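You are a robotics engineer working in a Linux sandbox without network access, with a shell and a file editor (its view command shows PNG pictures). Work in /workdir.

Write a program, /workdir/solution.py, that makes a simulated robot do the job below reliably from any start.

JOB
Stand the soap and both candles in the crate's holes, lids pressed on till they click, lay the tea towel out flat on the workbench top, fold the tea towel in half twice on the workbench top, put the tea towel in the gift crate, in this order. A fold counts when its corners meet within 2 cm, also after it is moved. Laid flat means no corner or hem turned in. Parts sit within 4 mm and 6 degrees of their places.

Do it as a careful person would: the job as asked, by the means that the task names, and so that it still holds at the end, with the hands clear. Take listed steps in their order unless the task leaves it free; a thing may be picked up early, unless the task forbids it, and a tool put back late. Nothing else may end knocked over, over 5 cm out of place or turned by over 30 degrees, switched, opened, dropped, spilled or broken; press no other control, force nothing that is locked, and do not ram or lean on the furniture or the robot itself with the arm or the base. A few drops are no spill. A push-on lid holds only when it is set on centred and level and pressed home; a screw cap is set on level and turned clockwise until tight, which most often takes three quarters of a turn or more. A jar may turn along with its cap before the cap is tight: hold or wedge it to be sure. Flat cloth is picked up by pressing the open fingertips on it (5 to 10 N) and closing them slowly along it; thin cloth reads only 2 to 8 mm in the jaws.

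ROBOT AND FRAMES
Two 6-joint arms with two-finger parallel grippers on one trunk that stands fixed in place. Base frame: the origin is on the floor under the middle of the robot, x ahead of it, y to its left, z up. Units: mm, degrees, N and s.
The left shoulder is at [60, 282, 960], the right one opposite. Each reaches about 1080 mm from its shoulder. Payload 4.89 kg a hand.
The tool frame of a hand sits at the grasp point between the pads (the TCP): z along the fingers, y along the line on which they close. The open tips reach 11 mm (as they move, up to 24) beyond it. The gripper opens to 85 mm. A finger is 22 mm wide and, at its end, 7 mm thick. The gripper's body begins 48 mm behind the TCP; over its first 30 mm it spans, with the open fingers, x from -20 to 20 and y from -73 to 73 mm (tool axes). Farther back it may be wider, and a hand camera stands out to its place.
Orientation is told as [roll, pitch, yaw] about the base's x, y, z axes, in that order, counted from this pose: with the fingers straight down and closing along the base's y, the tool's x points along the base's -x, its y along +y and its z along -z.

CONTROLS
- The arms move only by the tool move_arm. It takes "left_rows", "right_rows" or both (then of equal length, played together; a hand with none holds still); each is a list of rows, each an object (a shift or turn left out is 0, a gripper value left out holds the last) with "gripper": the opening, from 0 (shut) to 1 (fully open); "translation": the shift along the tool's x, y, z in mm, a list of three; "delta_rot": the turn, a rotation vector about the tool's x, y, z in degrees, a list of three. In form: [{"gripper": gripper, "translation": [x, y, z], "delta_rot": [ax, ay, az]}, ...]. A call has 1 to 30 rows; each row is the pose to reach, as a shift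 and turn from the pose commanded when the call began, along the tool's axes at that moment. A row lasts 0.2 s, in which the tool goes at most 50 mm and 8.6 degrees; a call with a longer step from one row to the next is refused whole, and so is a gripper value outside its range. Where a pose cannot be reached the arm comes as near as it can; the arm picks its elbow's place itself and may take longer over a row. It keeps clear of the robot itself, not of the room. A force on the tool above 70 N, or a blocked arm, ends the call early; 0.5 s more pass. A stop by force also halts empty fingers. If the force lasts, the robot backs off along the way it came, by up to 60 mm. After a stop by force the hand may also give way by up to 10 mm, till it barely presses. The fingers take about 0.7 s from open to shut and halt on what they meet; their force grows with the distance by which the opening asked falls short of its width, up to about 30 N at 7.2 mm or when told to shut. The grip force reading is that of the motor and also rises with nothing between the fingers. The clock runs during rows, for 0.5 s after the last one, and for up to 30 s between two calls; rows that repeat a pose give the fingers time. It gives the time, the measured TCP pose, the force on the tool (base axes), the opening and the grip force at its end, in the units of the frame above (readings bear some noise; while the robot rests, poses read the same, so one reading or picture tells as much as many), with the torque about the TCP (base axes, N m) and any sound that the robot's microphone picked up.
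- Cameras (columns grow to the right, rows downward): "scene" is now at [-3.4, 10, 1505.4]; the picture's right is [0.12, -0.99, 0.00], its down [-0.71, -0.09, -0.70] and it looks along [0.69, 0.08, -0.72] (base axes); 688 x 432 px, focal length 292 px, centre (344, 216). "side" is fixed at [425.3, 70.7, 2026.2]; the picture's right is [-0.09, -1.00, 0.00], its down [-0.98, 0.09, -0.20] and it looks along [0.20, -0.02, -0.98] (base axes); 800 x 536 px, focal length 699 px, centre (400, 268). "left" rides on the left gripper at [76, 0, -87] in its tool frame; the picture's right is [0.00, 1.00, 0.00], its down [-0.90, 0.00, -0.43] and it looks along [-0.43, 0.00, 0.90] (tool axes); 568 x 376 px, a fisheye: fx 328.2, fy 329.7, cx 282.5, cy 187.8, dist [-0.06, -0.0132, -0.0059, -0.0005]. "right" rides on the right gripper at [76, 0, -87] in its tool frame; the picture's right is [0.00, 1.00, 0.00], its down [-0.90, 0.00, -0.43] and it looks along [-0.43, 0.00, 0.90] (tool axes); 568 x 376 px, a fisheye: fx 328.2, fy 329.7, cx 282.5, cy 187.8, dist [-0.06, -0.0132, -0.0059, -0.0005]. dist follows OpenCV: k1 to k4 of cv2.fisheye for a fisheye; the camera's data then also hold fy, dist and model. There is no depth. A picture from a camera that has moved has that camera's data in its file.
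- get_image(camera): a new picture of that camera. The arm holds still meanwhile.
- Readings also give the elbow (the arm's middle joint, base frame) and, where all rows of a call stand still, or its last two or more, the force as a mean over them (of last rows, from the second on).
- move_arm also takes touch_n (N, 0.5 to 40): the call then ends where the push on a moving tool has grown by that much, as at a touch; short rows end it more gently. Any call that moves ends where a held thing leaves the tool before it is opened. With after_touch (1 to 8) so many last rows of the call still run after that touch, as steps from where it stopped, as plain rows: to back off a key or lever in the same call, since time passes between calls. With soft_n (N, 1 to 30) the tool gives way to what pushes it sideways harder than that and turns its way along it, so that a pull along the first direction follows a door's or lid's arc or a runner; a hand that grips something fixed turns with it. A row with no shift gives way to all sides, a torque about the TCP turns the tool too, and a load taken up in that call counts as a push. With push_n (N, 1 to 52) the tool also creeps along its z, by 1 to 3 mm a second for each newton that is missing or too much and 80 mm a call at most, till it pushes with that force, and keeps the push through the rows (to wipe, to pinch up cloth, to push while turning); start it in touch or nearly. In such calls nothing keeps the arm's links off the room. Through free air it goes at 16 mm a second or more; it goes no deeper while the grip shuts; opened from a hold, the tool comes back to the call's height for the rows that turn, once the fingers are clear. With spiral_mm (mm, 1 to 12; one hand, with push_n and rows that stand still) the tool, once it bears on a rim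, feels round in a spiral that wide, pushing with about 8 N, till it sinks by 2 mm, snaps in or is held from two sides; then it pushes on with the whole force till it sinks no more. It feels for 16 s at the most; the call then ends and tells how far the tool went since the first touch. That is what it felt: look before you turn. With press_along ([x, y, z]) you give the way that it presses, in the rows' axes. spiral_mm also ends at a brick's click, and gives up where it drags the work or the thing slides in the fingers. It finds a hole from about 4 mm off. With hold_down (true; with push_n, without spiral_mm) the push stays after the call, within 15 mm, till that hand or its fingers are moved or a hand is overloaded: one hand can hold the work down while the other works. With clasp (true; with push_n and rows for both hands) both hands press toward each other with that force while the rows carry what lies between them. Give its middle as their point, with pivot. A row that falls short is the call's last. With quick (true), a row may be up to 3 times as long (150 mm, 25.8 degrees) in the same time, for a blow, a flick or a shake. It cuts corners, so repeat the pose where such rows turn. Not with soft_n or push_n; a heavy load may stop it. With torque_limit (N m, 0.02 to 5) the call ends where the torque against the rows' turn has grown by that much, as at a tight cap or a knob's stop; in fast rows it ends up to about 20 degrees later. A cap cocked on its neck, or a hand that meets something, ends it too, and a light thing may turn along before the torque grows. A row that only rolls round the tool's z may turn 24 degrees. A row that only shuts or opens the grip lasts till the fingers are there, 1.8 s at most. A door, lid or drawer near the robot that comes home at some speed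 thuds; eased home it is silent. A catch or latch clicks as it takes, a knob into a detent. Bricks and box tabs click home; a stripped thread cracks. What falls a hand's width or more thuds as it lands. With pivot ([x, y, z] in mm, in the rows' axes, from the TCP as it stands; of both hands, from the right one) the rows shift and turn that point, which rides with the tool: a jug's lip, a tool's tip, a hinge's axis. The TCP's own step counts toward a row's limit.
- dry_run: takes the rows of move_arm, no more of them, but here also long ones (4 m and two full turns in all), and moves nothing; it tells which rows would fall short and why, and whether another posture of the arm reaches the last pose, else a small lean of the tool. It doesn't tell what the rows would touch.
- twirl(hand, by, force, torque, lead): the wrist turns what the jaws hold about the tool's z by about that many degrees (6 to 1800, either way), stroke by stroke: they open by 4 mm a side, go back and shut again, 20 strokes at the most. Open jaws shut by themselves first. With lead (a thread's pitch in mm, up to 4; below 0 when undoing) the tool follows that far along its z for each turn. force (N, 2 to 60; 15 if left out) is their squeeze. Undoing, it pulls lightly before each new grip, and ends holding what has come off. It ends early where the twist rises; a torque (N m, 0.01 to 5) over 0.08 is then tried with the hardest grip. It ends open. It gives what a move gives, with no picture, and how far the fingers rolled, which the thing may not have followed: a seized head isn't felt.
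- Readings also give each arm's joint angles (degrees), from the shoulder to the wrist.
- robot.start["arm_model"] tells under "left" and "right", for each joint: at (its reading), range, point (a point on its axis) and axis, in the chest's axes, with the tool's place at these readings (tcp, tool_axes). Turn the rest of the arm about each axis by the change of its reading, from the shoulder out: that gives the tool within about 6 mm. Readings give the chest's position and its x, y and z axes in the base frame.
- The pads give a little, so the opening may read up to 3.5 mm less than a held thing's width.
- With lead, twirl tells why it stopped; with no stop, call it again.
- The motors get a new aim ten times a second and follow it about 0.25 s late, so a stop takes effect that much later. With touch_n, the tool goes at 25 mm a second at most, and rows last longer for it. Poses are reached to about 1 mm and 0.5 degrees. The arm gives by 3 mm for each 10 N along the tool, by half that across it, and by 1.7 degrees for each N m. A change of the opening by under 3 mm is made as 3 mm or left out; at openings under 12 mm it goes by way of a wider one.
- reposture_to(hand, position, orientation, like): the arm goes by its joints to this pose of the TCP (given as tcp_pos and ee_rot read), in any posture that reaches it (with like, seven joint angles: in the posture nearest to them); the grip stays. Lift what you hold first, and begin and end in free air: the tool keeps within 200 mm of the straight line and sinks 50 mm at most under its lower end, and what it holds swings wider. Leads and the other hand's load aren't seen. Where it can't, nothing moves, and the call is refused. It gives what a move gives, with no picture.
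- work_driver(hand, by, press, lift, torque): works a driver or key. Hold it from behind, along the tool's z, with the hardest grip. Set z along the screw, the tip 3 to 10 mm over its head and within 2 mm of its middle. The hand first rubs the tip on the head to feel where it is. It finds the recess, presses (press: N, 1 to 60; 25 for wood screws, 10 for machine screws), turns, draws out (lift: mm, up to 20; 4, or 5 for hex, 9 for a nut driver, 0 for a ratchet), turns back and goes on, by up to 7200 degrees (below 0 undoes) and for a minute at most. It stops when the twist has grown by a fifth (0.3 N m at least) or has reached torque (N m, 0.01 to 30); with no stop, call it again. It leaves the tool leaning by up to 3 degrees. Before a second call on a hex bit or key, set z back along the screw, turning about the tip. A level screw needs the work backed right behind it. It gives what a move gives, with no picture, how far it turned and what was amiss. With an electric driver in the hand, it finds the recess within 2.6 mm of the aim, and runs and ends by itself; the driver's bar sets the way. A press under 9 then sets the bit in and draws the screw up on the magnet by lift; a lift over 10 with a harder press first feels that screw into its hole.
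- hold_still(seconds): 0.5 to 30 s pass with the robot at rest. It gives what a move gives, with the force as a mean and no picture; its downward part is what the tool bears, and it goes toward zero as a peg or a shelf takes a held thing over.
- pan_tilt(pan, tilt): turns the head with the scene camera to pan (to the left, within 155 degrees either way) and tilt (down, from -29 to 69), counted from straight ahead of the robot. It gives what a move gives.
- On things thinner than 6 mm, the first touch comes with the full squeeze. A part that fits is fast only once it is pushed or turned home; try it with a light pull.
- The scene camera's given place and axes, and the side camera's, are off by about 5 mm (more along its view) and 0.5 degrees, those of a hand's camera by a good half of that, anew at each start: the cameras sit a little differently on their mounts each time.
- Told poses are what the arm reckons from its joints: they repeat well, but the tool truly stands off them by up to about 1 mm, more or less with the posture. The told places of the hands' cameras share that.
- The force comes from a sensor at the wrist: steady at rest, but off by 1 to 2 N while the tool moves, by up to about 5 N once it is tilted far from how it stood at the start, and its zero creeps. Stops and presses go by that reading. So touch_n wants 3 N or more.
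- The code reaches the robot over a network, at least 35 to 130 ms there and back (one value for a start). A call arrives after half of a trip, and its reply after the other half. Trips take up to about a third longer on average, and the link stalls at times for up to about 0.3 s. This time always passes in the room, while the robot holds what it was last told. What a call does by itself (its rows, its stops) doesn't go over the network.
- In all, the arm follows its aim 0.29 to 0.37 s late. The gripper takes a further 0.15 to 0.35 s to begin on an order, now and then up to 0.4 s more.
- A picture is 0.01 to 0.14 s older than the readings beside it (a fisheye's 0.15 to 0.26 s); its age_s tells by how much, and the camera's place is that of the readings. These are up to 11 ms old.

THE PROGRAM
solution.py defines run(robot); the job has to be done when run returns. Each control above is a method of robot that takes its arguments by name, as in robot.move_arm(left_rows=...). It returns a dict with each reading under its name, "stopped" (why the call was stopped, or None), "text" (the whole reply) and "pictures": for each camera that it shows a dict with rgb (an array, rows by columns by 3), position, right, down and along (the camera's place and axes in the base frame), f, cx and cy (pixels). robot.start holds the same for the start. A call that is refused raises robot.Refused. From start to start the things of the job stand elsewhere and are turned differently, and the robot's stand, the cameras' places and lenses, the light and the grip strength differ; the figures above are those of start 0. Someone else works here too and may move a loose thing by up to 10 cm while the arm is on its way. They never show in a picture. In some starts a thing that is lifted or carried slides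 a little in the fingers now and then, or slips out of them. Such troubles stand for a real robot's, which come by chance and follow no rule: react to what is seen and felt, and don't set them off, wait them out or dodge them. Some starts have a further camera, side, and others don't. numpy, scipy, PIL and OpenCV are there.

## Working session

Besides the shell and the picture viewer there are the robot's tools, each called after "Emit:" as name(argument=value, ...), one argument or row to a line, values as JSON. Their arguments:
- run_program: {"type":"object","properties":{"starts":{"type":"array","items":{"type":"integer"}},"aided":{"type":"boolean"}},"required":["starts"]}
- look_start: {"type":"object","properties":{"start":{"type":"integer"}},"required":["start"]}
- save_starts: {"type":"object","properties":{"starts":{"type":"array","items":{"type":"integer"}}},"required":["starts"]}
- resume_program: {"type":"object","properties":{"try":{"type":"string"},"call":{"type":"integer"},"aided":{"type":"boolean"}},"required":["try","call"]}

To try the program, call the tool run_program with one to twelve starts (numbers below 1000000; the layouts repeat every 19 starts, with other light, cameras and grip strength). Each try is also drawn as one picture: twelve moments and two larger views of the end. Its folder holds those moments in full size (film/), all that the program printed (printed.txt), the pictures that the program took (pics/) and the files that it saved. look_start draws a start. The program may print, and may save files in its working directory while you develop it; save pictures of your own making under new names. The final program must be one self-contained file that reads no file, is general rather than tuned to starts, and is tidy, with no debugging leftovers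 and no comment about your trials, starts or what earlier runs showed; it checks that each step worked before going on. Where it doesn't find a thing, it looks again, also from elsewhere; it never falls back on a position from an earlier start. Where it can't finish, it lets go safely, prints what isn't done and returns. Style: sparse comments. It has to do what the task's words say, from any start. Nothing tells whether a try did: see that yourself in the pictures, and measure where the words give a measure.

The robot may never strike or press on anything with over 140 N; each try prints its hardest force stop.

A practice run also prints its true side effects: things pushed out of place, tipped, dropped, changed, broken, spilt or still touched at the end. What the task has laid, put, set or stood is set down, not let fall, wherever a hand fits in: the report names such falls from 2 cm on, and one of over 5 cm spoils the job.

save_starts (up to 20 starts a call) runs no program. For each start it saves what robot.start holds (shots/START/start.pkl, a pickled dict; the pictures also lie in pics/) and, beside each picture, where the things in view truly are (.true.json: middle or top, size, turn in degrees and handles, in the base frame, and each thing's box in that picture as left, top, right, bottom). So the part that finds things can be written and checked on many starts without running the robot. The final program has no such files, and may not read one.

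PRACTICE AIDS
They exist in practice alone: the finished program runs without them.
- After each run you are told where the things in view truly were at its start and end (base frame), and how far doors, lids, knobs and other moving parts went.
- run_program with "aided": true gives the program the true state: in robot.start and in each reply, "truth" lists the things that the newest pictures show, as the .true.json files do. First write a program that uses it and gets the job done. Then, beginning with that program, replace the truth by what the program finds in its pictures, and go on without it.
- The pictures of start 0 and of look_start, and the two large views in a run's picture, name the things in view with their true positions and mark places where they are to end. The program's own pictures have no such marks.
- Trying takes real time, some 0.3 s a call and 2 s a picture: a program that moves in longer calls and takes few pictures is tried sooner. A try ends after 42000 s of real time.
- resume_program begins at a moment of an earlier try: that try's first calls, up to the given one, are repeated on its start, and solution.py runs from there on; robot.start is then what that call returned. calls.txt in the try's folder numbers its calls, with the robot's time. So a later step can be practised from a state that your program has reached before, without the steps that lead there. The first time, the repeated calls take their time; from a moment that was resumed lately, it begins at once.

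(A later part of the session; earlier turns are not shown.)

```bash
cd /workdir; cat src/f_cloth.py
```

```text
# ---------------------------------------------------------------- seeing the towel

TOWEL_LONG, TOWEL_SHORT = 478.0, 326.0
STRIPES = (17.5, 31.5)
HEART = np.array([49.0, 64.0])
FLAT, HALVED, QUARTERED, PACKED = range(4)


class Corner:
    """A point of the outline. At a true corner, hem and edge lead along the short and the long side, straight for a run."""

    def __init__(self, tip, inward, hem=None, edge=None, run=0.0):
        self.tip, self.inward, self.hem, self.edge = tip, inward, hem, edge
        self.true, self.run = hem is not None, run

    def pinches(self):
        """The ways to pinch it, the better one first: the spot, where the cloth leads from it, and the opening."""
        across = [(self.tip + 38 * self.inward, self.inward, 55.0)]
        return [(self.tip + 18 * self.edge + 31 * self.hem, self.edge, 42.0)] + across if self.true else across


class Cloth:
    """The towel as one picture shows it on the bench."""

    def __init__(self, shot, bench):
        self.extent = (bench.front - 30, bench.right - 20), (bench.back, bench.left - 180), bench.top + 1
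        view = self.view = TopView(shot, *self.extent)
        lean = (shot.origin[0] - view.x) / (shot.origin[2] - view.z)
        past_ledge = view.x + np.maximum(85 * lean, 115 * lean)
        self.seen = (view.seen & (view.x > bench.front + 5) & (view.y > bench.right + 4)
                     & (past_ledge < bench.ledge - 3) & (view.x < bench.back - 35))
        logs = view.logs(0.9)
        r, g, b = np.moveaxis(logs, -1, 0)
        self.light = logs.mean(2)
        self.mask = self.segment(g - b, r - g)
        self.found = self.mask is not None
        self.outline, self.corners = np.zeros((0, 2)), []
        if not self.found:
            return
        self.red = (r - g) - np.median((r - g)[self.mask])
        self.area = float((self.mask & self.seen).sum())
        self.points = view.place(np.argwhere(self.mask)[::7])
        self.middle = self.points.mean(0)
        contour = max(cv2.findContours(self.mask.astype(np.uint8), cv2.RETR_EXTERNAL, cv2.CHAIN_APPROX_NONE)[0],
                      key=len)[:, 0, ::-1]
        self.trace(view.place(contour))
        self.corners = self.find_corners()

    def segment(self, yellow, red):
        """The towel is less yellow than the wood, and is known by its red print or, without that, as the palest patch."""
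        if self.seen.sum() < 3000:
            return None
        lit = opened(self.seen & (self.light > np.median(self.light[self.seen]) - 0.9), 1)
        smooth = cv2.medianBlur(yellow, 5)
        ink = cv2.morphologyEx(np.where(lit, red - yellow, np.float32(9)), cv2.MORPH_TOPHAT, disc(12))
        printed = opened(~grown(~lit, 2) & (ink > 0.2), 1)
        if self.view.shot.hand is None:
            printed |= opened(lit & (smooth < np.percentile(smooth[lit], 8)), 4)
        elif printed.sum() < 600:
            patches = cv2.dilate(np.where(lit, smooth, np.float32(9)), disc(10))
            if patches.min() < np.percentile(smooth[lit], 75) - 0.2:
                printed = grown(patches < patches.min() + 0.04, 6)
        if printed.sum() < 100:
            return None
        beside = lit & grown(printed, 4)
        tan = smooth - local_mean(smooth, beside, 40)
        pale = opened(lit & (tan < 0.025), 2)
        seeds = 1 * ndimage.binary_propagation(pale & beside, mask=pale) + 2 * opened(lit & (tan > 0.17), 1)
        relief = np.where(lit, 60 + 400 * tan.clip(-0.1, 0.4), 255).astype(np.uint8)
        mask = lit & (cv2.watershed(np.dstack([relief] * 3), np.where(lit, seeds, 3).astype(np.int32)) == 1)
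        for _ in range(2):
            core, wood = opened(mask, 3), lit & ~grown(opened(mask, 2), 4)
            if not core.any() or not wood.any():
                return None
            mask = lit & (yellow < 0.5 * (local_mean(yellow, core, 20) + local_mean(yellow, wood, 14)))
        mask = opened(closed(mask | printed, 2), 1)
        labels, _ = ndimage.label(mask | closed(opened(mask, 3), 24) & ~self.seen)
        mask = ndimage.binary_fill_holes(labels == np.argmax(np.bincount(labels[printed])))
        return mask if mask.sum() > 1500 else None

    def trace(self, contour):
        """Keeps the outline with a point every millimetre, and which of it is really seen."""
        smooth = ndimage.gaussian_filter1d(contour, 1.0, axis=0, mode="wrap")
        loop = np.vstack([smooth, smooth[:1]])
        run = np.concatenate([[0], np.cumsum(np.linalg.norm(np.diff(loop, axis=0), axis=1))])
        self.outline = np.column_stack([np.interp(np.arange(0, run[-1], 1.0), run, loop[:, k]) for k in (0, 1)])
        self.real = self.view.sample(grown(~self.seen, 2), self.outline) < 0.5

    def print_middle(self):
        return self.view.place(np.argwhere(self.mask & (self.red > 0.5 * self.red[self.mask].max())).mean(0))

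    def covers(self, xy):
        return self.view.sample(self.mask, xy) > 0.5

    def along(self, i, first, last):
        return (i + np.arange(first, last, 1 if last > first else -1)) % len(self.outline)

    def straight_run(self, i, way):
        """How far the outline goes on from its point i without a kink or bend."""
        path = self.outline[self.along(i, way * 6, way * min(640, len(self.outline) // 2))]
        if len(path) < 40:
            return 0.0
        steps = path[24:] - path[:-24]
        course = np.unwrap(np.arctan2(steps[:, 1], steps[:, 0]))
        kink = np.concatenate([np.zeros(min(16, len(course))), abs(course[16:] - course[:-16])])
        bad = (abs(course - np.median(course[:40])) > 0.5) | (kink > 0.33)
        return dist(self.outline[i], path[(np.argmax(bad) if bad.any() else len(course) - 1) + 16])

    def stripe_score(self, tip, hem, edge):
        across = normal(hem) * np.sign(normal(hem) @ edge)
        offsets = np.arange(0, 46.0)
        skew = edge / max(edge @ across, 0.5)
        grid = tip + offsets[:, None, None] * skew + np.arange(5, 26.0, 2)[None, :, None] * hem
        profile = self.view.sample(np.where(self.mask, self.red, 0), grid).mean(1)
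        best = 0.0
        for shift in np.arange(-4, 4.1, 1.0):
            for scale in (0.85, 1.0, 1.12):
                first, second, between, rim = np.interp(
                    shift + scale * np.array([*STRIPES, np.mean(STRIPES), 8.0]), offsets, profile)
                best = max(best, min(first, second) - max(between, rim))
        return best

    def find_corners(self):
        p = self.outline
        if len(p) < 150:
            return []
        a, b = np.roll(p, 20, 0) - p, np.roll(p, -20, 0) - p
        angle = np.degrees(abs(np.arctan2(a[:, 0] * b[:, 1] - a[:, 1] * b[:, 0], (a * b).sum(1))))
        angle[~self.covers(p + 0.3 * (a + b))] = 180
        corners = []
        for i in np.flatnonzero((angle < 125) & (angle == ndimage.minimum_filter1d(angle, 41, mode="wrap"))):
            if not self.real[self.along(i, -26, 26)].all():
                continue
            sides = []
            for way in (1, -1):
                run = self.straight_run(i, way)
                middle, d = fit_line(p[self.along(i, way * 6, way * int(np.clip(run - 15, 28, 60)))])
                sides.append((middle, d * np.sign(d @ (middle - p[i])), run))
            (m1, d1, run1), (m2, d2, run2) = sides
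            corner = Corner(p[i], unit(d1 + d2))
            if abs(d1 @ d2) < 0.45 and dist(crossing(m1, d1, m2, d2), p[i]) < 8:
                tip = crossing(m1, d1, m2, d2)
                one, two = self.stripe_score(tip, d1, d2), self.stripe_score(tip, d2, d1)
                if max(one, two) > 0.08:
                    corner = Corner(tip, unit(d1 + d2), *((d1, d2) if one > two else (d2, d1)), min(run1, run2, 120))
            corners.append(corner)
        return corners

    def end_toward(self, way, within=15):
        """The corner, or else the point of the outline, that lies farthest in a direction."""
        tip = self.outline[np.argmax(np.where(self.real, self.outline @ way, -1e9))]
        return self.corner_near(tip, within)

    def corner_near(self, xy, within):
        """The nearest true corner, or else the nearest point of the outline."""
        near = [c for c in self.corners if c.true and dist(c.tip, xy) < within]
        tip = self.outline[np.argmin(np.linalg.norm(self.outline - xy, axis=1))]
        return min(near, key=lambda c: dist(c.tip, xy), default=self.rim_at(tip))

    def rim_at(self, tip):
        return Corner(tip, unit((self.points[np.linalg.norm(self.points - tip, axis=1) < 55] - tip).sum(0)))

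    def edges_in(self, shot):
        """For the points of the outline that a later picture shows, whether there is still an edge, low or high."""
        out = normal((np.roll(self.outline, 5, 0) - np.roll(self.outline, -5, 0)).T).T
        out *= 1 if self.covers(self.outline - out).mean() > 0.5 else -1
        pairs = np.array([self.outline - out, self.outline + out])
        edge, shown = False, self.real & (pairs[1, :, 0] > self.view.low[0] + 33)
        for height in (0, 14):
            view = TopView(shot, *self.extent[:2], self.view.z + height)
            logs = view.logs(1.5)
            lit = view.seen & (logs[..., 1] > np.median(logs[..., 1][view.seen]) - 0.9)
            inside, outside = view.sample(logs[..., 1] - logs[..., 2], pairs)
            edge, shown = edge | (outside > inside + 0.07), shown & (view.sample(lit, pairs) > 0.99).all(0)
        return edge[shown]

    def creased(self):
        """Whether a dark line runs across it, as along a flap that has fallen back."""
        light = ndimage.gaussian_filter1d(self.view.logs(1.0)[..., 0], 2.5, axis=1)
        dark = cv2.morphologyEx(light, cv2.MORPH_BLACKHAT, np.ones((11, 1), np.uint8))
        plain = ~(grown(self.red > 0.1, 7) | grown(~(self.mask & self.seen), 14))
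        lines = (dark * plain).max(0)[plain.sum(0) > 60]
        LOG("creased", 1000 * np.percentile(lines, 60) if len(lines) else None)
        return len(lines) > 0 and np.percentile(lines, 60) > 0.035

    def reaches_back(self, x, y, width):
        """Whether its back edge runs level and beyond x, wherever it is seen over that width about y."""
        rows = abs(self.view.x[:, 0] - x - 7) < 45
        clear = self.seen & (self.light > np.median(self.light[self.mask]) - 1.0)
        beyond = self.mask[rows][:, clear[rows].all(0) & (abs(self.view.y[0] - y) < width / 2)].sum(0) - 38
        LOG("open", len(beyond), np.percentile(beyond, [3, 97]) if len(beyond) else 0)
        return len(beyond) > 150 and max(0, np.percentile(beyond, 97) - 35) <= np.percentile(beyond, 3)

    def tips(self, y):
        """Where it reaches farthest to the front, on either side of y."""
        rim = self.outline[self.real]
        return {hand: rim[np.argmin(rim[:, 0] + 1000 * (SIDE[hand] * (rim[:, 1] - y) < 50))] for hand in HANDS}

    def upper_tip(self, tips):
        """Of two overlapping halves, the upper one's edge runs on past their notch as a faint dark line."""
        right, left = tips["right"], tips["left"]
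        rim = self.outline[(self.outline[:, 1] >= right[1]) & (self.outline[:, 1] <= left[1])
                           & (self.outline[:, 0] < max(right[0], left[0]) + 120)]
        notch = max(rim, key=lambda p: (p - right) @ normal(right - left), default=right)
        dark = cv2.morphologyEx(self.view.logs(1.0)[..., 0], cv2.MORPH_BLACKHAT, disc(5)).clip(0, 0.06)
        dark[grown(self.red > 0.1, 2) | grown(~(self.mask & self.seen), 4)] = 0

        def score(tip):
            ways = [heading(bearing(notch - tip) + turn) for turn in range(-14, 15, 2)]
            lines = [notch + off * normal(way) + np.arange(10, 150, 2)[:, None] * way for way in ways for off in range(-8, 9, 2)]
            return self.view.sample(dark, lines).mean(1).max() - 1e-4 * tip[0]

        return max(HANDS, key=lambda hand: score(tips[hand]))


class Frame:
    """The four straight sides that fit a cloth's outline; corners run front right, back right, back left, front left."""

    SIZES = (((317, 339), (469, 491)), ((324, 338), (235, 248)), ((158, 176), (235, 251)), ((144, 176), (235, 251)))
    BLUNT = (7.5, np.array([9, 9, 15, 15]), 9, 9)

    def __init__(self, cloth):
        self.cloth = cloth
        seen = cloth.outline[cloth.real if cloth.real.sum() > 100 else slice(None)]
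        corners = cv2.boxPoints(cv2.minAreaRect(cloth.outline.astype(np.float32))).astype(float)
        corners = np.array(sorted(corners, key=lambda c: bearing(c - corners.mean(0))))
        for reach in (22, 9, 4):
            lines = []
            for a, b in zip(corners, np.roll(corners, -1, 0)):
                way = unit(b - a)
                near = seen[(abs((seen - a) @ normal(way)) < reach) & (abs((seen - (a + b) / 2) @ way) < dist(a, b) / 2 - 12)]
                lines.append(fit_line(near) if len(near) > 0.3 * dist(a, b) + 2 else (a, way))
            corners = np.array([crossing(*lines[k - 1], *lines[k]) for k in range(4)])
        self.corners = corners
        self.sides = np.linalg.norm(np.roll(corners, -1, 0) - corners, axis=1)
        self.skew = abs(dist(corners[0], corners[2]) - dist(corners[1], corners[3]))
        polygon = corners.astype(np.float32)
        self.stray = max(abs(cv2.pointPolygonTest(polygon, (float(x), float(y)), True)) for x, y in seen[::2])
        self.blunt = np.array([np.linalg.norm(seen - corner, axis=1).min() for corner in corners])

    def middle(self, side):
        """The middle of the right, back, left or front side."""
        return (self.corners[side] + self.corners[(side + 1) % 4]) / 2

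    def yaw(self):
        """Which way it runs from right to left, going by its sides."""
        return bearing(self.middle(1) - self.middle(3)) + 90

    def fits(self, stage, slack):
        least, most = np.tile(np.transpose(self.SIZES[stage]), 2)
        return (least - slack < self.sides).all() and (self.sides < most + slack).all()

    def chamfer(self, k):
        """How far a corner falls short of the point that the outline runs toward on either side of it."""
        cloth = self.cloth
        i = np.argmin(np.linalg.norm(cloth.outline - self.corners[k], axis=1))
        before, after = (fit_line(cloth.outline[cloth.along(i, 14 * way, 50 * way)]) for way in (1, -1))
        return np.linalg.norm(cloth.outline - crossing(*before, *after), axis=1).min()

    def ears(self):
        """Which corners are turned in, if it is otherwise about flat."""
        about_flat = self.fits(FLAT, 70) and self.blunt.max() < 60
        return {k for k in range(4) if about_flat and (self.blunt[k] > self.BLUNT[FLAT] or self.chamfer(k) > 6.4)}

    def hearts(self):
        """For each corner, how far the heart that is printed by it lies from its place."""
        cloth = self.cloth
        ink = cv2.GaussianBlur(cloth.red * cloth.mask, (0, 0), 7)
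        shifts = np.mgrid[-24:25, -15:16].reshape(2, -1).T
        offsets = []
        for k, corner in enumerate(self.corners):
            axes = np.array([unit(self.corners[other] - corner) for other in (k ^ 1, 3 - k)])
            strength = cloth.view.sample(ink, corner + (HEART + shifts) @ axes)
            offsets.append(np.linalg.norm(shifts[strength.argmax()]) if strength.max() > 0.4 * ink.max() else np.inf)
        return np.sort(offsets)

    def shows(self, stage, slack=0.0):
        """Whether this is the towel at that stage, with no hem or corner turned in or standing out."""
        LOG("frame", self.corners[0] - [self.cloth.view.low[0] + 30, self.cloth.view.low[1] + 20], self.sides, "skew", self.skew, "stray", self.stray, "blunt", self.blunt, "hearts", self.hearts())
        neat = (self.stray < 7.5 and not self.ears() if stage == FLAT
                else self.stray < 11 + slack and self.hearts()[1] < 12.5 + slack)
        return neat and self.fits(stage, slack) and (self.blunt < self.BLUNT[stage] + slack).all() and self.skew < 19 + 2.5 * slack


def hanging_end(shot, bench, grip):
    """The lowest point of the towel that hangs from a grip, seen against the wardrobe and the bench."""
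    x, z = np.meshgrid(grip[0] + np.arange(-140, 140, 2.0), np.arange(bench.top + 6, grip[2] - 150, 2.0))
    points = np.dstack([x, np.full_like(x, grip[1]), z])
    uv = shot.pixels(points).astype(np.float32)
    ray = points - shot.origin
    reach = np.minimum((bench.right - 25 - grip[1]) / ray[..., 1], (bench.top - z) / np.minimum(ray[..., 2], -1e-6))
    behind = x + reach * ray[..., 0]
    seen = ((cv2.remap(shot.clear().astype(np.uint8), uv, None, cv2.INTER_NEAREST) > 0)
            & (behind > bench.front) & (behind < bench.ledge))
    _, g, b = np.moveaxis(np.log(cv2.blur(cv2.remap(shot.rgb, uv, None, cv2.INTER_LINEAR), (3, 3)) + 6.0), -1, 0)
    if seen.sum() < 3000:
        return None
    white, wood = np.percentile((g - b)[seen], [1.5, 70])
    labels, count = ndimage.label(opened(seen & (g - b < white + 0.45 * (wood - white)), 1))
    if not count or wood - white < 0.12:
        return None
    towel = points[labels == 1 + np.argmax(np.bincount(labels.ravel())[1:])]
    return towel[np.argmin(towel[:, 2])]
```

```bash
cd /workdir; cat src/g_towel.py
```

```text
# ---------------------------------------------------------------- handling the towel

class ClothHands:
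    """Pinches up the towel, carries it and sets it down."""

    def __init__(self, arms, packer):
        self.arms, self.packer, self.bench = arms, packer, arms.bench
        self.held = {}

    def left_end(self):
        return min(self.packer.crate.rim()[0][:, 1].min(), self.bench.right + 700)

    def cloth_in(self, shot):
        if shot is None:
            return None
        rim = self.packer.crate.box((0, 0), (160, 160), 0).rim(40)[0]
        shot.hide([at(xy, z) for xy in rim for z in (BENCH_TOP, Crate.RIM + 5)])
        for part in self.packer.packed():
            shot.hide(part.hull())
        cloth = Cloth(shot, self.bench)
        return cloth if cloth.found else None

    def see(self, hand, xy, away, yaw=0.0, spread=45):
        return self.cloth_in(self.arms.look(hand, at(xy, self.bench.top), away, yaw, spread, gap=0.0))

    def survey(self, *views):
        """Looks over the free part of the bench, and from other places if the towel is not seen."""
        front, right = self.bench.front, self.bench.right
        for hand, x, y, away in (*views, ("right", 176, self.left_end() - right - 290, 560), ("right", 176, 220, 480),
                                 ("left", 176, 480, 520)):
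            self.packer.park(OTHER[hand])
            cloth = self.see(hand, (front + x, right + y), away, spread=15)
            if cloth:
                TW(self.arms, "survey", hand)
                return cloth
        raise Trouble("the towel was not found")

    def check_holds(self):
        if any(self.arms.gap(hand) < 1.0 for hand in self.held):
            raise Trouble("the towel slipped out")

    def gather(self, hands, force):
        """Presses the open fingertips on the cloth and slowly shuts them."""
        arms = self.arms
        for _ in range(6):
            arms.call("move_arm", **{hand + "_rows": [{}] * 5 for hand in hands}, push_n=force)
            shares = [*np.linspace(1, 0, 2 + int(max(map(arms.gap, hands)) / 7))[1:], 0, 0]
            if not arms.fingers({hand: [share * arms.gap(hand) for share in shares] for hand in hands}, push_n=force):
                return
            LOG("cut", [arms.gap(hand) for hand in hands], arms.state["stopped"][:60])
        raise Trouble("the fingers did not get along the towel")

    def pinch_pose(self, hand, corner, widest):
        """The most upright pose that pinches a corner with both fingertips on the bench, its opening and its turn."""
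        options, pinches = [], corner.pinches()
        for k, (xy, way, width) in enumerate(pinches):
            askew = range(-widest, widest + 1, 15) if k == len(pinches) - 1 else (0,)
            for turn, flip, pitch in itertools.product(askew, (0, 180), (0, 10, -10, 20, -20, 30, -30, 40, -40)):
                r = tool(bearing(way) + turn + flip, pitch)
                options.append((50 * k + abs(turn) + 0.2 * flip + 0.7 * abs(pitch),
                                tips_on(at(xy, self.bench.top + 3), r, width), r, width, turn + flip))
        costs, p, r, widths, turns = map(np.array, zip(*sorted(options, key=lambda option: option[0])))
        room = np.minimum(*(self.arms.room(hand, p + lift * UP, r, self.arms.pose(OTHER[hand])) for lift in (-6, 60)))
        for k in np.flatnonzero(room > 12)[:6]:
            if self.arms.route({hand: (p[k] + 60 * UP, r[k])}) is not None:
                return p[k], r[k], widths[k], turns[k]
        return None

    def look_closer(self, hand, corner):
        """The corner as the hand sees it from right above; the same one, if that is no news."""
        cloth = self.cloth_in(self.arms.shot(hand))
        if cloth is None:
            return corner
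        seen = cloth.corner_near(corner.tip, 25)
        LOG("take", hand, corner.tip - [self.bench.front, self.bench.right], corner.true, seen.true, seen.tip - corner.tip)
        if dist(seen.tip, corner.tip) > 30:
            raise Trouble("the towel is not where it was")
        if not seen.true or seen.inward @ corner.inward < 0.5:
            return corner
        return corner if corner.true and dist(seen.tip, corner.tip) < 3 and seen.edge @ corner.edge > 0.98 else seen

    def take(self, hand, corner, widest=45):
        """Pinches up a corner; tells whether there is room for that."""
        arms = self.arms
        for attempt in range(4):
            pose = self.pinch_pose(hand, corner, widest)
            if pose is None:
                LOG("no pose", corner.tip - [self.bench.front, self.bench.right], corner.inward)
                return False
            p, r, width, turn = pose
            arms.travel({hand: (p + 60 * UP, r, width)}, settle=3)
            aimed, corner = corner, self.look_closer(hand, corner)
            if corner is not aimed and attempt < 2:
                continue
            arms.move({hand: (p + 6 * UP, r)}, step=15)
            self.gather([hand], 7 + attempt)
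            LOG("pinched", hand, width, turn, round(angle_between(r, stood_up(r))), arms.gap(hand))
            if arms.gap(hand) >= 1.0:
                self.held[hand] = turn
                return True
            arms.rise(hand, 50)
        raise Trouble("the towel could not be pinched")

    def touch_poses(self, strokes):
        """For each hand the most upright turn in which its shut fingers can wipe from one point to another."""
        options = sorted((abs(pitch) + abs(roll) + 0.05 * abs(yaw), yaw, pitch, roll) for yaw in range(-90, 91, 30)
                         for pitch in (0, 10, 20, 30) for roll in (0, -15, 15, -30, 30))
        r = np.array([tool(0, pitch, roll) @ turned(UP, -yaw) for _, yaw, pitch, roll in options])
        for inward in (0, 30, 60):
            paths = {hand: np.array([[tips_on(at(xy - [0, SIDE[hand] * inward], self.bench.top + z), each, 0.0) for each in r]
                                     for xy, z in ((start, 50), (start, 0), (end, 0), (end, 50))])
                     for hand, (start, end) in strokes.items()}
            fitting = {hand: np.flatnonzero(np.min([self.arms.room(hand, p, r) for p in path], axis=0) > 10)[:25]
                       for hand, path in paths.items()}
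            for picks in sorted(itertools.product(*fitting.values()), key=sum):
                steps = [{hand: (paths[hand][i, k], r[k], 0.0) for hand, k in zip(strokes, picks)} for i in range(4)]
                if min(map(self.arms.clearance, steps)) > 10:
                    return steps
        raise Trouble("there is no room to smooth the towel")

    def wipe(self, strokes, force=5.0):
        """Sets the fingertips on the cloth and draws it along."""
        arms = self.arms
        above, start, end, _ = self.touch_poses(strokes)
        arms.travel(above, settle=2)
        arms.move({hand: (p + 5 * UP, r) for hand, (p, r, _) in start.items()}, step=15)
        arms.fingers({hand: [0.0] * 5 for hand in strokes}, push_n=force)
        rows = arms.plan([{hand: (arms.pos(hand) + end[hand][0] - start[hand][0], arms.rot(hand)) for hand in strokes}], 6)
        arms.play(rows + rows[-1:] * 2, push_n=force)
        LOG("wiped", [(arms.pos(h) - end[h][0]).round(1).tolist() for h in strokes], [arms.force(h).round().tolist() for h in strokes])
        arms.move({hand: (arms.pos(hand) + 45 * UP, arms.rot(hand)) for hand in strokes}, step=15)

    def draw_back(self, cloth, back, *views):
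        """Draws a towel that hangs over the front by its back corners, till they are that far in; gives it as seen then."""
        front = self.bench.front
        for _ in range(3):
            if (cloth.outline[:, 0] < front + 8).sum() < 30 or cloth.outline[:, 0].max() > front + back + 8:
                break
            strokes = {}
            for hand in HANDS:
                end = cloth.end_toward(heading(45 * SIDE[hand]))
                half = cloth.outline[SIDE[hand] * (cloth.outline[:, 1] - cloth.middle[1]) > 80]
                start = end.tip + 32 * end.inward
                strokes[hand] = start, start + [front + back - half[:, 0].max(initial=end.tip[0]), 4 * SIDE[hand]]
            LOG("draw back", *[np.array(s) - [self.bench.front, self.bench.right] for s in strokes.values()])
            self.wipe(strokes)
            cloth = self.survey(*views)
        return cloth

    def grip(self, hand):
        return self.arms.pos(hand) + GRIP * self.arms.rot(hand)[:, 2]

    def holding(self, hand, point, inward, dip):
        """The pose that has the pinch at a point, with the held corner's cloth leading inward and dipping."""
        r = turned(at(normal(heading(inward)), 0), dip) @ tool(inward + self.held[hand])
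        return np.asarray(point, float) - GRIP * r[:, 2], r

    def carry(self, waypoints, step=25.0, free_end=True, settle=0):
        arms = self.arms
        rows = arms.bend(arms.plan(waypoints, step, 7.0), free_end)
        if rows is None:
            raise Trouble("there is no room to carry the towel")
        rows = arms.plan(rows, 1.5 * step, 8.0)
        stopped = arms.play(rows + rows[-1:] * settle)
        if stopped:
            raise Trouble(stopped)
        self.check_holds()

    def both(self, x, y, height, span):
        """Both pinches in a line, with its middle at y."""
        return {hand: self.holding(hand, [x, y + SIDE[hand] * span / 2, self.bench.top + height], -SIDE[hand] * 90, 10)
                for hand in HANDS}

    def shake(self, *swings):
        """Shakes the hanging towel, a few times out and back in each of these ways."""
        poses = {hand: self.arms.pose(hand) for hand in self.held}
        swings = [{hand: (p + swing, r) for hand, (p, r) in poses.items()} for swing in swings]
        rows = [row for swing in swings if self.arms.clearance(swing) > 8 for row in [swing, poses] * 3]
        LOG("shake", len(rows))
        self.arms.play(rows + [poses] * 5, quick=True)
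        self.check_holds()

    def put_down(self, *hands):
        """Lowers what the hands hold onto the bench, well away from its front edge, and lets go."""
        arms, bench = self.arms, self.bench
        for hand in hands:
            if arms.gap(hand) < 1.0 and hand in self.held:
                self.let_go(hand)
        hands = [hand for hand in hands if hand in self.held]
        if not hands:
            return
        grips = {hand: self.grip(hand) for hand in hands}
        if max(grip[2] for grip in grips.values()) > bench.top + 30:
            spots = {hand: [np.clip(grip[0], bench.front + 220, bench.front + 290),
                            np.clip(grip[1], bench.right + 100, self.left_end() - 50)] for hand, grip in grips.items()}
            for high in (True, False):
                with contextlib.suppress(Trouble):
                    self.carry([{hand: (at(spots[hand], z) - GRIP * r[:, 2], r) for hand in hands
                                 for z, r in [(grips[hand][2], arms.rot(hand)) if high else
                                              (bench.top + 20, stood_up(arms.rot(hand)))]}])
        self.let_go(*hands)

    def let_go(self, *hands):
        self.arms.fingers({hand: [15.0, 30.0, 45.0, 45.0] for hand in hands})
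        for hand in hands:
            self.held.pop(hand, None)
            self.arms.rise(hand, 80, 20)


class Spreader(ClothHands):
    """Lays the towel out flat, to the right of the crate."""

    afresh = 0
    doubled = None

    def take_any(self, cloth, attempt):
        """Gets the right hand on a true corner, or else on some end; draws the heap out if it lies too near the side."""
        corners = sorted((c for c in cloth.corners if c.true), key=lambda c: 0.1 * c.tip[0] - c.run)
        if attempt % 3 < 2 and any(self.take("right", corner, 90) for corner in corners[attempt % 3:] + corners[:1]):
            return True
        rim = cloth.outline[cloth.real][::30]
        spots = [cloth.rim_at(tip) for tip in rim[np.argsort(-rim @ heading(90 + 25 * (attempt % 3)))][:8]]
        if cloth.middle[1] > self.bench.right + 200:
            return any(self.take("right", spot, 90) for spot in spots)
        for hand, spot in ((hand, spot) for hand in ("right", "left") for spot in spots):
            self.packer.park(OTHER[hand])
            if self.take(hand, spot, 90):
                r = self.arms.rot(hand)
                self.carry([{hand: (at(xy, self.bench.top + z) - GRIP * r[:, 2], r)} for xy, z in (
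                    (self.grip(hand), 25), ([self.bench.front + 220, self.bench.right + 430], 25))], 20)
                self.let_go(hand)
                break
        return False

    def hang(self):
        """Hangs the towel from the right hand; gives how far it hangs down."""
        arms, bench = self.arms, self.bench
        arms.rise("right", 50, 20)
        top = np.array([bench.front + 175, bench.right + 330, bench.top + 570])
        half = at((self.grip("right") + top) / 2, bench.top + 240)
        self.carry([{"right": self.holding("right", point, 90, 40)} for point in (half, top)], 30)
        self.shake((-110, 0, 0), (0, -110, 0))
        for yaw, pitch in ((-88, 52), (-80, 52), (-88, 40), (-75, 40)):
            r = tool(yaw, pitch)
            p = at(top[:2] - 370 * heading(yaw), bench.top + 270) - r @ CAMERA_AT
            if arms.clearance({"left": (p, r)}) > 15 and arms.route({"left": (p, r)}) is not None:
                arms.travel({"left": (p, r, FULL_GAP)}, settle=4)
                end = hanging_end(arms.shot("left"), bench, top)
                TW(arms, "hang")
                LOG("end", None if end is None else end - [bench.front, bench.right, bench.top])
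                self.packer.park("left")
                self.check_holds()
                if end is not None:
                    return top[2] - end[2]
        return TOWEL_LONG

    def trail(self, length):
        """Skims the hanging towel's lowest corner over the bench till it comes to lie open; gives that corner."""
        bench = self.bench
        x, first, last = bench.front + 175, self.left_end() - 70, bench.right + 130
        for inward in (90, 55, 125):
            for legs in ((first, 60), (first, 30)), ((last + 85, -55), (last, -115)):
                self.carry([{"right": self.holding("right", [x, y, bench.top + length + up], inward, 40)}
                            for y, up in legs], 22, settle=4)
            TW(self.arms, "trail")
            cloth = self.see("left", (x, last + 150), 360)
            if cloth is None:
                raise Trouble("the towel's end was not found")
            end = cloth.end_toward(heading(90), 25)
            LOG("lowest", end.tip - [bench.front, bench.right], end.true, end.run)
            if end.true or inward == 125:
                return end
            self.packer.park("left")

    def take_diagonal(self):
        """From any hold of the right hand to a hand on each of two opposite corners."""
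        for _ in range(3):
            length = self.hang()
            hand = "left" if length > 490 else "right"
            end = self.trail((length + 515) / 2 if hand == "left" else length)
            if hand == "right":
                self.packer.park("left")
                self.put_down("right")
            if not self.take(hand, end, 60):
                raise Trouble("there is no room to take the towel's end")
            if hand == "left":
                return
        raise Trouble("no corner of the towel was caught")

    def stretch(self):
        """Lifts both held corners and draws them apart till the cloth stays taut; gives the span."""
        arms, bench = self.arms, self.bench
        span = np.clip(dist(*map(self.grip, HANDS)), 370, 410) - 20
        for hand in HANDS:
            if arms.pos(hand)[2] < bench.top + 60:
                arms.rise(hand, 40, 20)
        self.carry([self.both(bench.front + 170, bench.right + 200 + span / 2, 350, span)], settle=2)
        way, last = unit(self.grip("left") - self.grip("right")), 0.0
        for _ in range(4):
            p, r = arms.pose("left")
            taut = arms.move({"left": (p + (615 - dist(*map(self.grip, HANDS))) * way, r)}, step=4, touch_n=5)
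            span = dist(*map(self.grip, HANDS))
            LOG("span", span, bool(taut), [arms.force(hand).round().tolist() for hand in HANDS], [arms.gap(h) for h in HANDS])
            if not taut:
                raise Trouble("the towel slipped out")
            arms.move({"left": (arms.pos("left") - 16 * way, r)})
            self.shake((0, 0, 70), (-115, 0, 0))
            if span < last + 8 or span > 520:
                break
            last = span
        return span

    def change_corner(self, span):
        """Lays the doubled towel down, and moves one hand on to the corner of its upper half."""
        front, y = self.bench.front, self.left_end() - 29 - max(span, 480) / 2
        self.carry([self.both(front + x, y + aside, height, span - 18)
                    for x, aside, height in ((50, 60, 320), (60, 40, 240), (160, 0, 150), (300, 0, 60))], 22, settle=2)
        cloth = self.cloth_in(self.arms.shot("scene"))
        TW(self.arms, "laid")
        if cloth is None or not cloth.real.any():
            raise Trouble("the towel's corners were not seen")
        tips = cloth.tips(y)
        if dist(*tips.values()) > 390:
            raise Trouble("the towel shows a long edge")
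        hand = cloth.upper_tip(tips)
        self.put_down(hand)
        cloth = self.see(hand, tips[hand] + [20, 0], 330)
        LOG("apex", hand, tips[hand] - [front, y])
        if cloth is None or not self.take(hand, cloth.corner_near(cloth.tips(y)[hand], 50)):
            raise Trouble("the towel's corner was not found")

    @staticmethod
    def long_edges(cloth):
        """The right and left corners of the long edges that lie open across the bench, at the front and at the back."""
        true = sorted((c for c in cloth.corners if c.run > 55), key=lambda c: c.tip[1])
        return {"front" if a.hem[0] > 0 else "back": (a, b) for a, b in itertools.combinations(true, 2)
                if 370 < dist(a.tip, b.tip) < TOWEL_LONG + 12 and cloth.area > 0.4 * TOWEL_LONG * TOWEL_SHORT
                and min(a.edge @ unit(b.tip - a.tip), b.edge @ unit(a.tip - b.tip), a.hem @ b.hem, unit(b.tip - a.tip)[1]) > 0.7}

    def take_long_edge(self, right, left):
        if max(right.tip[0], left.tip[0]) > self.bench.front + 290:
            spots = {hand: c.tip + 35 * c.edge + 100 * c.hem for hand, c in zip(HANDS, (left, right))}
            self.wipe({hand: (xy, xy - [75, 0]) for hand, xy in spots.items()})
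            right, left = self.long_edges(self.survey()).get("back", (right, left))
        if not (self.take("right", right, 15) and self.take("left", left, 15)):
            raise Trouble("there is no room to take the towel")

    def lay(self, span):
        """Skims the hanging towel toward the robot and lays it down; if it lies open, with the held edge over the front."""
        arms, front, y = self.arms, self.bench.front, self.left_end() - 300

        def draw(*points):
            self.carry([self.both(front + x, y, height, span - 9) for x, height in points], 18, settle=4)

        draw((345, 325), (345, 293))
        TW(arms, "before")
        draw((195, 245), (20, 50), (-36, 4))
        cloth = self.cloth_in(arms.shot("scene"))
        TW(arms, "midlay")
        if cloth is None or not cloth.reaches_back(front + 210, y, span - 20):
            draw((0, 40), (90, 25))
            self.doubled = "front"
        arms.fingers({hand: [15.0, 30.0, 45.0, 45.0, 45.0] for hand in HANDS})
        self.held.clear()
        self.carry([{hand: (arms.pos(hand) + [-20, 0, 70], arms.rot(hand)) for hand in HANDS}], 20)

    def turn_over(self, span):
        """Lays the hanging towel away from the robot, so that a corner that was tucked under stands up at the front."""
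        self.carry([self.both(self.bench.front + x, self.left_end() - 300, height, span - 9)
                    for x, height in ((30, 330), (40, 285), (170, 170), (315, 18))], 18, settle=4)
        self.let_go(*HANDS)
        self.doubled = "back"

    def brush(self, frame):
        """Flicks the turned-in corners outward with a fingertip just clear of the cloth, and presses them flat."""
        for k in frame.ears():
            hand, tip = "right" if k < 2 else "left", frame.corners[k]
            inward = unit(unit(frame.corners[k - 1] - tip) + unit(frame.corners[k - 3] - tip))
            self.packer.park(OTHER[hand])
            with contextlib.suppress(Trouble):
                above, *stroke, away = self.touch_poses({hand: (tip + (2 * frame.blunt[k] + 35) * inward, tip + 14 * inward)})
                self.arms.travel(above, settle=2)
                self.arms.move(*({hand: (step[hand][0] + 9 * UP, step[hand][1])} for step in stroke), step=8, settle=2)
                TW(self.arms, "brushed", hand)
                self.arms.press(hand, 5)
                self.arms.move(away, step=15)
        return Frame(self.survey()) if frame.ears() else frame

    def open_out(self, diagonal, over=False):
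        """From a hold of both hands, corner by corner till the towel can be laid open."""
        for _ in range(3):
            span = self.stretch()
            if span < 340:
                break
            if span < 490 and not diagonal:
                return self.turn_over(span) if over else self.lay(span)
            self.change_corner(min(span, 565))
            diagonal = False
        raise Trouble("the hands are not on a long edge")

    def spread(self):
        """Works on the towel till it is seen to lie flat; gives its frame."""
        again = 0
        while self.arms.has_time():
            cloth, doubled, self.doubled = self.survey(), self.doubled, None
            try:
                frame = self.brush(Frame(self.draw_back(cloth, 345) if np.ptp(cloth.outline[:, 1]) > 340 else cloth))
                if frame.shows(FLAT):
                    return frame
                edges = self.long_edges(frame.cloth)
                sides = [side for side in ("front", "back") if side in edges and side != doubled]
                if sides and again < 3 + (doubled == "back"):
                    over = "front" in sides and not doubled and bool(frame.ears() & {1, 2})
                    side, again = "front" if over else sides[again % len(sides)], again + 1
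                    self.take_long_edge(*edges[side])
                    self.open_out(False, over)
                else:
                    self.afresh, again = self.afresh + 1, 0
                    if self.take_any(frame.cloth, self.afresh - 1):
                        self.take_diagonal()
                        self.open_out(True)
            except Trouble:
                TW(self.arms, "trouble")
                self.put_down(*self.held)
        raise Trouble("the towel could not be laid flat")
```

```bash
cd /workdir; cat src/h_fold.py
```

```text
# ---------------------------------------------------------------- folding the towel

class Line:
    """A line across the cloth, its ends named by the hands that take them; the cloth trails toward body."""

    def __init__(self, right, left, side=1):
        self.ends = {"right": np.asarray(right, float), "left": np.asarray(left, float)}
        self.middle, self.length = (self.ends["right"] + self.ends["left"]) / 2, dist(right, left)
        self.way, self.side = unit(self.ends["left"] - self.ends["right"]), side
        self.body, self.yaw = -side * normal(self.way), bearing(self.way)

    def moved(self, middle, yaw):
        half = self.length / 2 * heading(yaw)
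        return Line(np.asarray(middle) - half, np.asarray(middle) + half, self.side)


@dataclasses.dataclass
class Drape:
    """How the cloth is taken at a line, and how it hangs and is laid down."""
    width: float
    depth: float
    aside: float
    stored: float
    tilts: tuple
    sweep: tuple
    free: float = 0.0
    floor: float = 0.0
    drag: float = 0.0
    skim: float = 0.0
    clear: float = 25.0


FIRST_FOLD = Drape(48, depth=3, aside=20, stored=24, tilts=(35, 25, 15, 0), sweep=((30, 16), (40, 70)),
                   free=TOWEL_LONG / 2 - 24, drag=120, skim=140)
SECOND_FOLD = Drape(FULL_GAP, depth=28, aside=26, stored=29, tilts=(0, -10, -20), sweep=((6, 8), (42, 14), (48, 70)))
INTO_CRATE = Drape(FULL_GAP, depth=34, aside=26, stored=35, tilts=(24, 12, 0), sweep=((26, 8), (30, 70)),
                   free=116, floor=6, drag=28, skim=14, clear=89)


class Move:
    """Both hands on the ends of a line, each pinch closing across it, from there to a goal."""

    def __init__(self, drape, line, goal, dips, turns):
        self.drape, self.line, self.goal, self.dips, self.turns = drape, line, goal, dips, turns
        self.tilting, self.slack = None, 0.0

    def poses(self, line, depth, z, tilt=0.0, gap=0.0, dips=None):
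        """The poses with the fingertips that far toward the cloth's side, and tilted to point at it."""
        poses = {}
        for hand, dip, turn in zip(HANDS, dips or self.dips, self.turns):
            inward = -SIDE[hand] * line.way
            r = (turned(at(normal(line.body), 0), -tilt) @ turned(at(normal(inward), 0), dip)
                 @ tool(bearing(inward) + turn))
            xy = line.ends[hand] + (self.drape.aside - self.slack * (hand == "right")) * inward + depth * line.body
            poses[hand] = tips_on(at(xy, BENCH_TOP + z), r, gap), r, gap
        return poses

    def taking(self):
        """From above the line down to the pinch."""
        return [self.poses(self.line, self.drape.depth, z, 0.0, self.drape.width) for z in (60, 16, -2)]

    def lifting(self):
        return [self.poses(self.line, self.drape.depth, z) for z in (30, self.drape.free + self.drape.clear)]

    def trailing(self, first_tilt, last_tilt, dips):
        """From hanging free, by a flat glide that sweeps the hems back, down to the crease on the goal."""
        d = self.drape
        run, low = d.free + d.drag, d.free + 8 - 0.28 * d.skim
        rest = run - d.skim
        return [self.poses(self.goal, d.stored + ahead, d.floor + z, first_tilt + k * (last_tilt - first_tilt), 0.0, dips)
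                for ahead, z, k in ((run, d.free + d.clear - d.floor, 0), (run, d.free + 8, 0), (rest, low, 0.3),
                                    (0.44 * rest, 0.52 * low, 0.7), (0.11 * rest, 0.16 * low + 8, 1), (0, 10, 1))]

    def plan(self, arms):
        """Finds the descent with the most tilt at its end; gives that tilt, or None if the arms have no room."""
        def fit(steps):
            return all(arms.clearance(step) > 10 for step in steps)

        d, taking, end = self.drape, self.taking(), self.poses(self.goal, 0, 0)
        if not fit(taking) or any(abs(arms.swing_and_spin(hand, *taking[-1][hand][:2], *end[hand][:2])[1]) > 150
                                  for hand in HANDS):
            return None
        near = [(self.dips[0] + a, self.dips[1] + b) for a, b in ((0, 0), (10, 0), (0, 10), (-10, 0), (0, -10))]
        for last, dips in itertools.product(d.tilts, near):
            if fit([self.poses(self.goal, d.stored - out, d.floor + z, last, 0.0, dips) for out, z in ((0, 8), (26, 40))]):
                for first in (0, 12, 24, 28, 36):
                    self.tilting = first, last, dips
                    if fit(self.trailing(*self.tilting)):
                        return last
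        return None


class EdgeMove(Move):
    """The same for an edge that stands out over the bench's front, taken with one finger under all its layers."""

    UPRIGHT = -20

    def under(self, depth, z, slant, gap=FULL_GAP):
        """The poses with the lower fingertips that far in from the edge."""
        run, rise = gap / 2 * heading(slant)
        return self.poses(self.line, depth + run, z + rise, slant, gap)

    def taking(self):
        """Round the edge and up under it; then the fingers near each other and stand it up."""
        depth = self.drape.depth
        return ([self.under(*step) for step in ((-14, 40, 33), (-14, -31, 33), (depth, -43, 44), (depth, -20, 44))]
                + [self.under(depth, 3, 35, gap) for gap in np.linspace(FULL_GAP, 20, 10)]
                + [self.poses(self.line, depth + 10, 14, self.UPRIGHT, 20.0)])

    def shutting(self):
        """The outer fingers close on the inner ones, which would else drag the cloth along."""
        return [self.poses(self.line, self.drape.depth + 20 - gap / 2, 14, self.UPRIGHT, gap) for gap in (14.0, 8.0, 0.0, 0.0, 0.0)]

    def lifting(self):
        return [self.poses(self.line, depth, z) for depth, z in ((57, 32), (115, 165), (135, 210))]


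class OverMove(EdgeMove):
    """Takes that edge over to the opposite one, on a path that leaves the lower half where it lies."""

    def lifting(self):
        return [self.poses(self.line, 55, 28)]

    def trailing(self, first_tilt, last_tilt, dips):
        stored, middle = self.drape.stored, dist(self.line.middle, self.goal.middle) / 2
        return [self.poses(self.goal, depth, z, last_tilt - k * first_tilt, 0.0, dips) for depth, z, k in (
            (middle, middle - 45, 1), (stored + 70, 75, 0.6), (stored + 20, 30, 0), (stored, 10, 0))]


class Folder(ClothHands):
    """Folds the flat towel twice, and lays it in the crate."""

    DIPS = sorted(itertools.product(range(-30, 31, 10), repeat=2), key=lambda dips: math.hypot(*dips))
    slack = 0.0

    def choose(self, drape, ways, kind=Move):
        """Of several lines with their goals, the move with the hands most nearly upright: its cost, and the move."""
        best = (np.inf, None)
        for dips, (k, (line, goal)) in itertools.product(self.DIPS, enumerate(ways)):
            for turns in itertools.product((0, 180), repeat=2):
                cost, move = 2 * k + math.hypot(*dips), kind(drape, line, goal, dips, turns)
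                tilt = move.plan(self.arms) if cost < best[0] else None
                if tilt is not None:
                    best = min(best, (cost + 1.2 * (drape.tilts[0] - tilt), move), key=lambda option: option[0])
        return best

    def check_place(self, cloth, hands=HANDS):
        """Makes sure by the hands' cameras that the towel still lies where it was seen."""
        edges = np.concatenate([cloth.edges_in(self.arms.shot(hand)) for hand in hands])
        LOG("edges", len(edges), round(float(edges.mean()), 2))
        if edges.sum() < 0.7 * len(edges):
            raise Trouble("the towel is not where it was")

    def approach(self, move, cloth):
        """Brings the hands over the line; gives the steps from there to the pinch."""
        if move is None:
            raise Trouble("there is no room to move the towel")
        LOG("line", round(move.line.yaw), move.turns, move.dips, move.tilting)
        for hand in HANDS:
            self.packer.park(hand)
        first, *rest = move.taking()
        self.arms.travel(first, settle=3)
        self.check_place(cloth)
        return rest

    def hang_up(self, move):
        """Lifts the pinched line, and takes up the slack between the hands."""
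        arms, self.held = self.arms, dict.fromkeys(HANDS, 0)
        TW(arms, "pinch", "right")
        self.check_holds()
        self.carry(move.lifting() + move.trailing(*move.tilting)[:1], 18, settle=4)
        p, r = arms.pose("right")
        arms.play(arms.plan([{"right": (p - at(20 * move.goal.way, 0), r)}], 1.5), touch_n=3)
        move.slack = max((p - arms.pos("right"))[:2] @ move.goal.way - 4, 0.0)
        LOG("slack", (p - arms.pos("right"))[:2] @ move.goal.way, [arms.force(hand).round(1).tolist() for hand in HANDS], [arms.gap(hand) for hand in HANDS])
        TW(arms, "hung", "right")

    def lay_down(self, move):
        """Brings the held line down on its goal, and sweeps the fingers off it."""
        arms = self.arms
        self.carry(move.trailing(*move.tilting), 14, free_end=False, settle=2)
        TW(arms, "down", "right")
        arms.fingers({hand: [14.0, 26.0, 26.0] for hand in HANDS})
        self.held.clear()
        self.carry([{hand: (arms.pos(hand) + at(-out * move.goal.body, up), arms.rot(hand)) for hand in HANDS}
                    for out, up in move.drape.sweep], 8)

    def move_edge(self, move, cloth):
        steps = self.approach(move, cloth)
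        self.arms.move(*steps[:2], step=5, settle=1, touch_n=8)
        self.arms.move(*steps[2:], step=5, swing=5, settle=2)
        TW(self.arms, "stood", "right")
        self.arms.play(move.shutting())
        self.hang_up(move)
        self.lay_down(move)

    def handy_y(self):
        """Where along the bench both hands get at the folded towel best."""
        return max(self.bench.right + 330, min(self.left_end() - 190, -110))

    def draw_to_edge(self, frame, drape):
        """Slides the towel till its front edge stands out over the bench's; gives that edge, the back one and the towel."""
        line, deep = Line(frame.corners[0], frame.corners[3]), frame.sides[[0, 2]].mean()
        edge = line.moved([self.bench.front - drape.depth - 6, max(line.middle[1], self.handy_y())], 90)
        for _ in range(3):
            inside = max(58, self.bench.front + 22 - line.middle[0])
            self.wipe({hand: [each.ends[hand] - 25 * SIDE[hand] * each.way + inside * each.body for each in (line, edge)]
                       for hand in HANDS})
            frame = Frame(self.survey(("right", 0.55 * deep, edge.middle[1] - self.bench.right, 280 + 0.6 * deep)))
            back = Line(frame.corners[1], frame.corners[2])
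            line = line.moved(back.middle - deep * back.body, line.yaw + wrap(frame.yaw() - line.yaw))
            LOG("edge", line.middle - edge.middle, line.yaw, back.length - edge.length)
            if abs(back.length - edge.length) > 14 or dist(line.middle, edge.middle) > 110:
                break
            if abs(line.middle[0] - edge.middle[0]) < 6 and abs(line.yaw - 90) < 3:
                return edge.moved([edge.middle[0], line.middle[1]], 90), edge.moved(back.middle, back.yaw), frame.cloth
        raise Trouble("the towel did not slide to the edge")

    def fold_once(self, frame):
        """Pinches both ends of the middle line at once, and trails the hanging halves down."""
        lines = {0: Line(frame.middle(3), frame.middle(1)), 180: Line(frame.middle(1), frame.middle(3), -1)}
        move = self.choose(FIRST_FOLD, [(line, line.moved([self.bench.front + 176, self.bench.right + y], yaw))
                                        for y in (500, 460, 420) for yaw, line in lines.items()])[1]
        self.arms.move(self.approach(move, frame.cloth)[0], step=15)
        self.gather(HANDS, 10)
        self.hang_up(move)
        self.lay_down(move)
        return self.checked(HALVED)

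    def fold_again(self, frame):
        """Takes both layers by the front edge, and lays that on the back edge."""
        edge, back, cloth = self.draw_to_edge(frame, SECOND_FOLD)
        self.move_edge(self.choose(SECOND_FOLD, [(edge, Line(*back.ends.values(), -1))], OverMove)[1], cloth)
        return self.checked(QUARTERED)

    def checked(self, stage):
        """The towel's frame, if it is seen to lie at that stage with its corners in their places."""
        views = [("right", 170, 370, 420)] * (stage == QUARTERED)
        frame = Frame(self.draw_back(self.survey(*views), 220 if stage == QUARTERED else 344, *views))
        if not frame.shows(stage, self.slack) or stage == QUARTERED and frame.cloth.creased():
            raise Trouble("the towel does not lie as it should")
        return frame

    def turn_round(self, frame):
        """Spins the folded towel by half a turn under the open fingertips."""
        arms, bench, yaw = self.arms, self.bench, frame.yaw() - 90
        shares = (0, *np.linspace(0, 1, 5), 1)
        spots = [frame.corners.mean(0), *[(bench.front + 165, self.handy_y())] * 5, (bench.front + 125, self.handy_y())]
        for start, way in itertools.product((0, 180, 90, -90), (1, -1)):
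            path = [{"right": (tips_on(at(xy, bench.top + 8), r, FULL_GAP), r)} for xy, share in zip(spots, shares)
                    for r in [tool(yaw + start + share * (180 * way - yaw))]]
            spins = [arm_posture("right", *step["right"])[2] for step in path]
            if min(map(arms.clearance, path)) > 10 and abs(np.diff(spins)).max() < 90:
                break
        else:
            raise Trouble("there is no room to turn the towel")
        p, r = path[0]["right"]
        arms.travel({"right": (p + 70 * UP, r, FULL_GAP)}, settle=3)
        self.check_place(frame.cloth, ["right"])
        arms.move(path[0], step=15)
        arms.press("right", 8, 5)
        rows = arms.plan([{"right": (at(step["right"][0], arms.pos("right")[2]), step["right"][1])} for step in path[1:]], 6, 4)
        arms.play(rows + rows[-1:] * 2, push_n=8)
        arms.rise("right", 45, 15)

    def way_into(self, line, crate):
        """The towel's line with its goal in a crate, which is taken to stand there from now on."""
        self.packer.crate, room = crate, crate.compartment()
        self.bench.loose = crate.walls() + self.packer.packed()
        yaw = line.yaw + wrap(room.yaw - line.yaw, 180)
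        return [(line, line.moved(room.xy + 78 * heading(yaw + 90), yaw))]

    def put_in_crate(self, frame):
        """Takes the folded towel by its open edge, with the four corners in one hand, and lays it in the compartment."""
        packer = self.packer
        if frame.cloth.print_middle()[1] < frame.cloth.middle[1]:
            self.turn_round(frame)
            frame = self.checked(QUARTERED)
        crate, (edge, _, cloth) = packer.crate, self.draw_to_edge(frame, INTO_CRATE)
        spare = crate.rim()[0][:, 1].min() - edge.ends["left"][1] - 50
        spots = (Crate(crate.xy - [0, by], crate.yaw) for by in (0, 50, 100, 150) if by < spare)
        spot = next((spot for spot in spots if self.choose(INTO_CRATE, self.way_into(edge, spot), EdgeMove)[0] < 32), crate)
        LOG("bring", spot.xy - crate.xy)
        packer.crate = crate
        packer.park("right")
        packer.slide_crate(spot, 20)
        self.move_edge(self.choose(INTO_CRATE, self.way_into(edge, packer.crate), EdgeMove)[1], cloth)

    def seen_in_crate(self):
        """The towel, if it is seen in or about the compartment."""
        packer = self.packer
        packer.park("right")
        packer.look_at_crate()
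        room = packer.crate.compartment()
        shot = self.arms.look("left", at(room.xy, Crate.FLOOR), 360, gap=0.0)
        TW(self.arms, "packed", "left")
        cloth = shot and Cloth(packer.without_packed(shot, *packer.filled), Bench(self.bench.front, room.xy[1] - 200, Crate.FLOOR + 6))
        return cloth if cloth and cloth.found and (room.beside(cloth.points) < 0).mean() > 0.2 else None

    def is_packed(self, cloth):
        return Frame(cloth).shows(PACKED, self.slack + 4) and self.packer.crate.compartment().beside(cloth.outline).max() < 8

    def take_out(self, cloth):
        """Lifts the towel out of the crate and puts it on the bench."""
        arms, bench, room = self.arms, self.bench, self.packer.crate.compartment()
        spot = min(cloth.points[ndimage.binary_erosion(cloth.mask, iterations=12)[cloth.mask][::7]], key=lambda xy: dist(xy, room.xy))
        if not self.take("left", Corner(spot - [0, 38], heading(90)), 90):
            raise Trouble("there is no room to take the towel out of the crate")
        self.carry([{"left": self.holding("left", at(xy, bench.top + z), 90, 0)} for xy, z in (
            ([bench.front + 170, spot[1]], 200), ([bench.front + 170, spot[1]], 470), ([bench.front + 170, bench.right + 400], 470))])
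        self.put_down("left")
```

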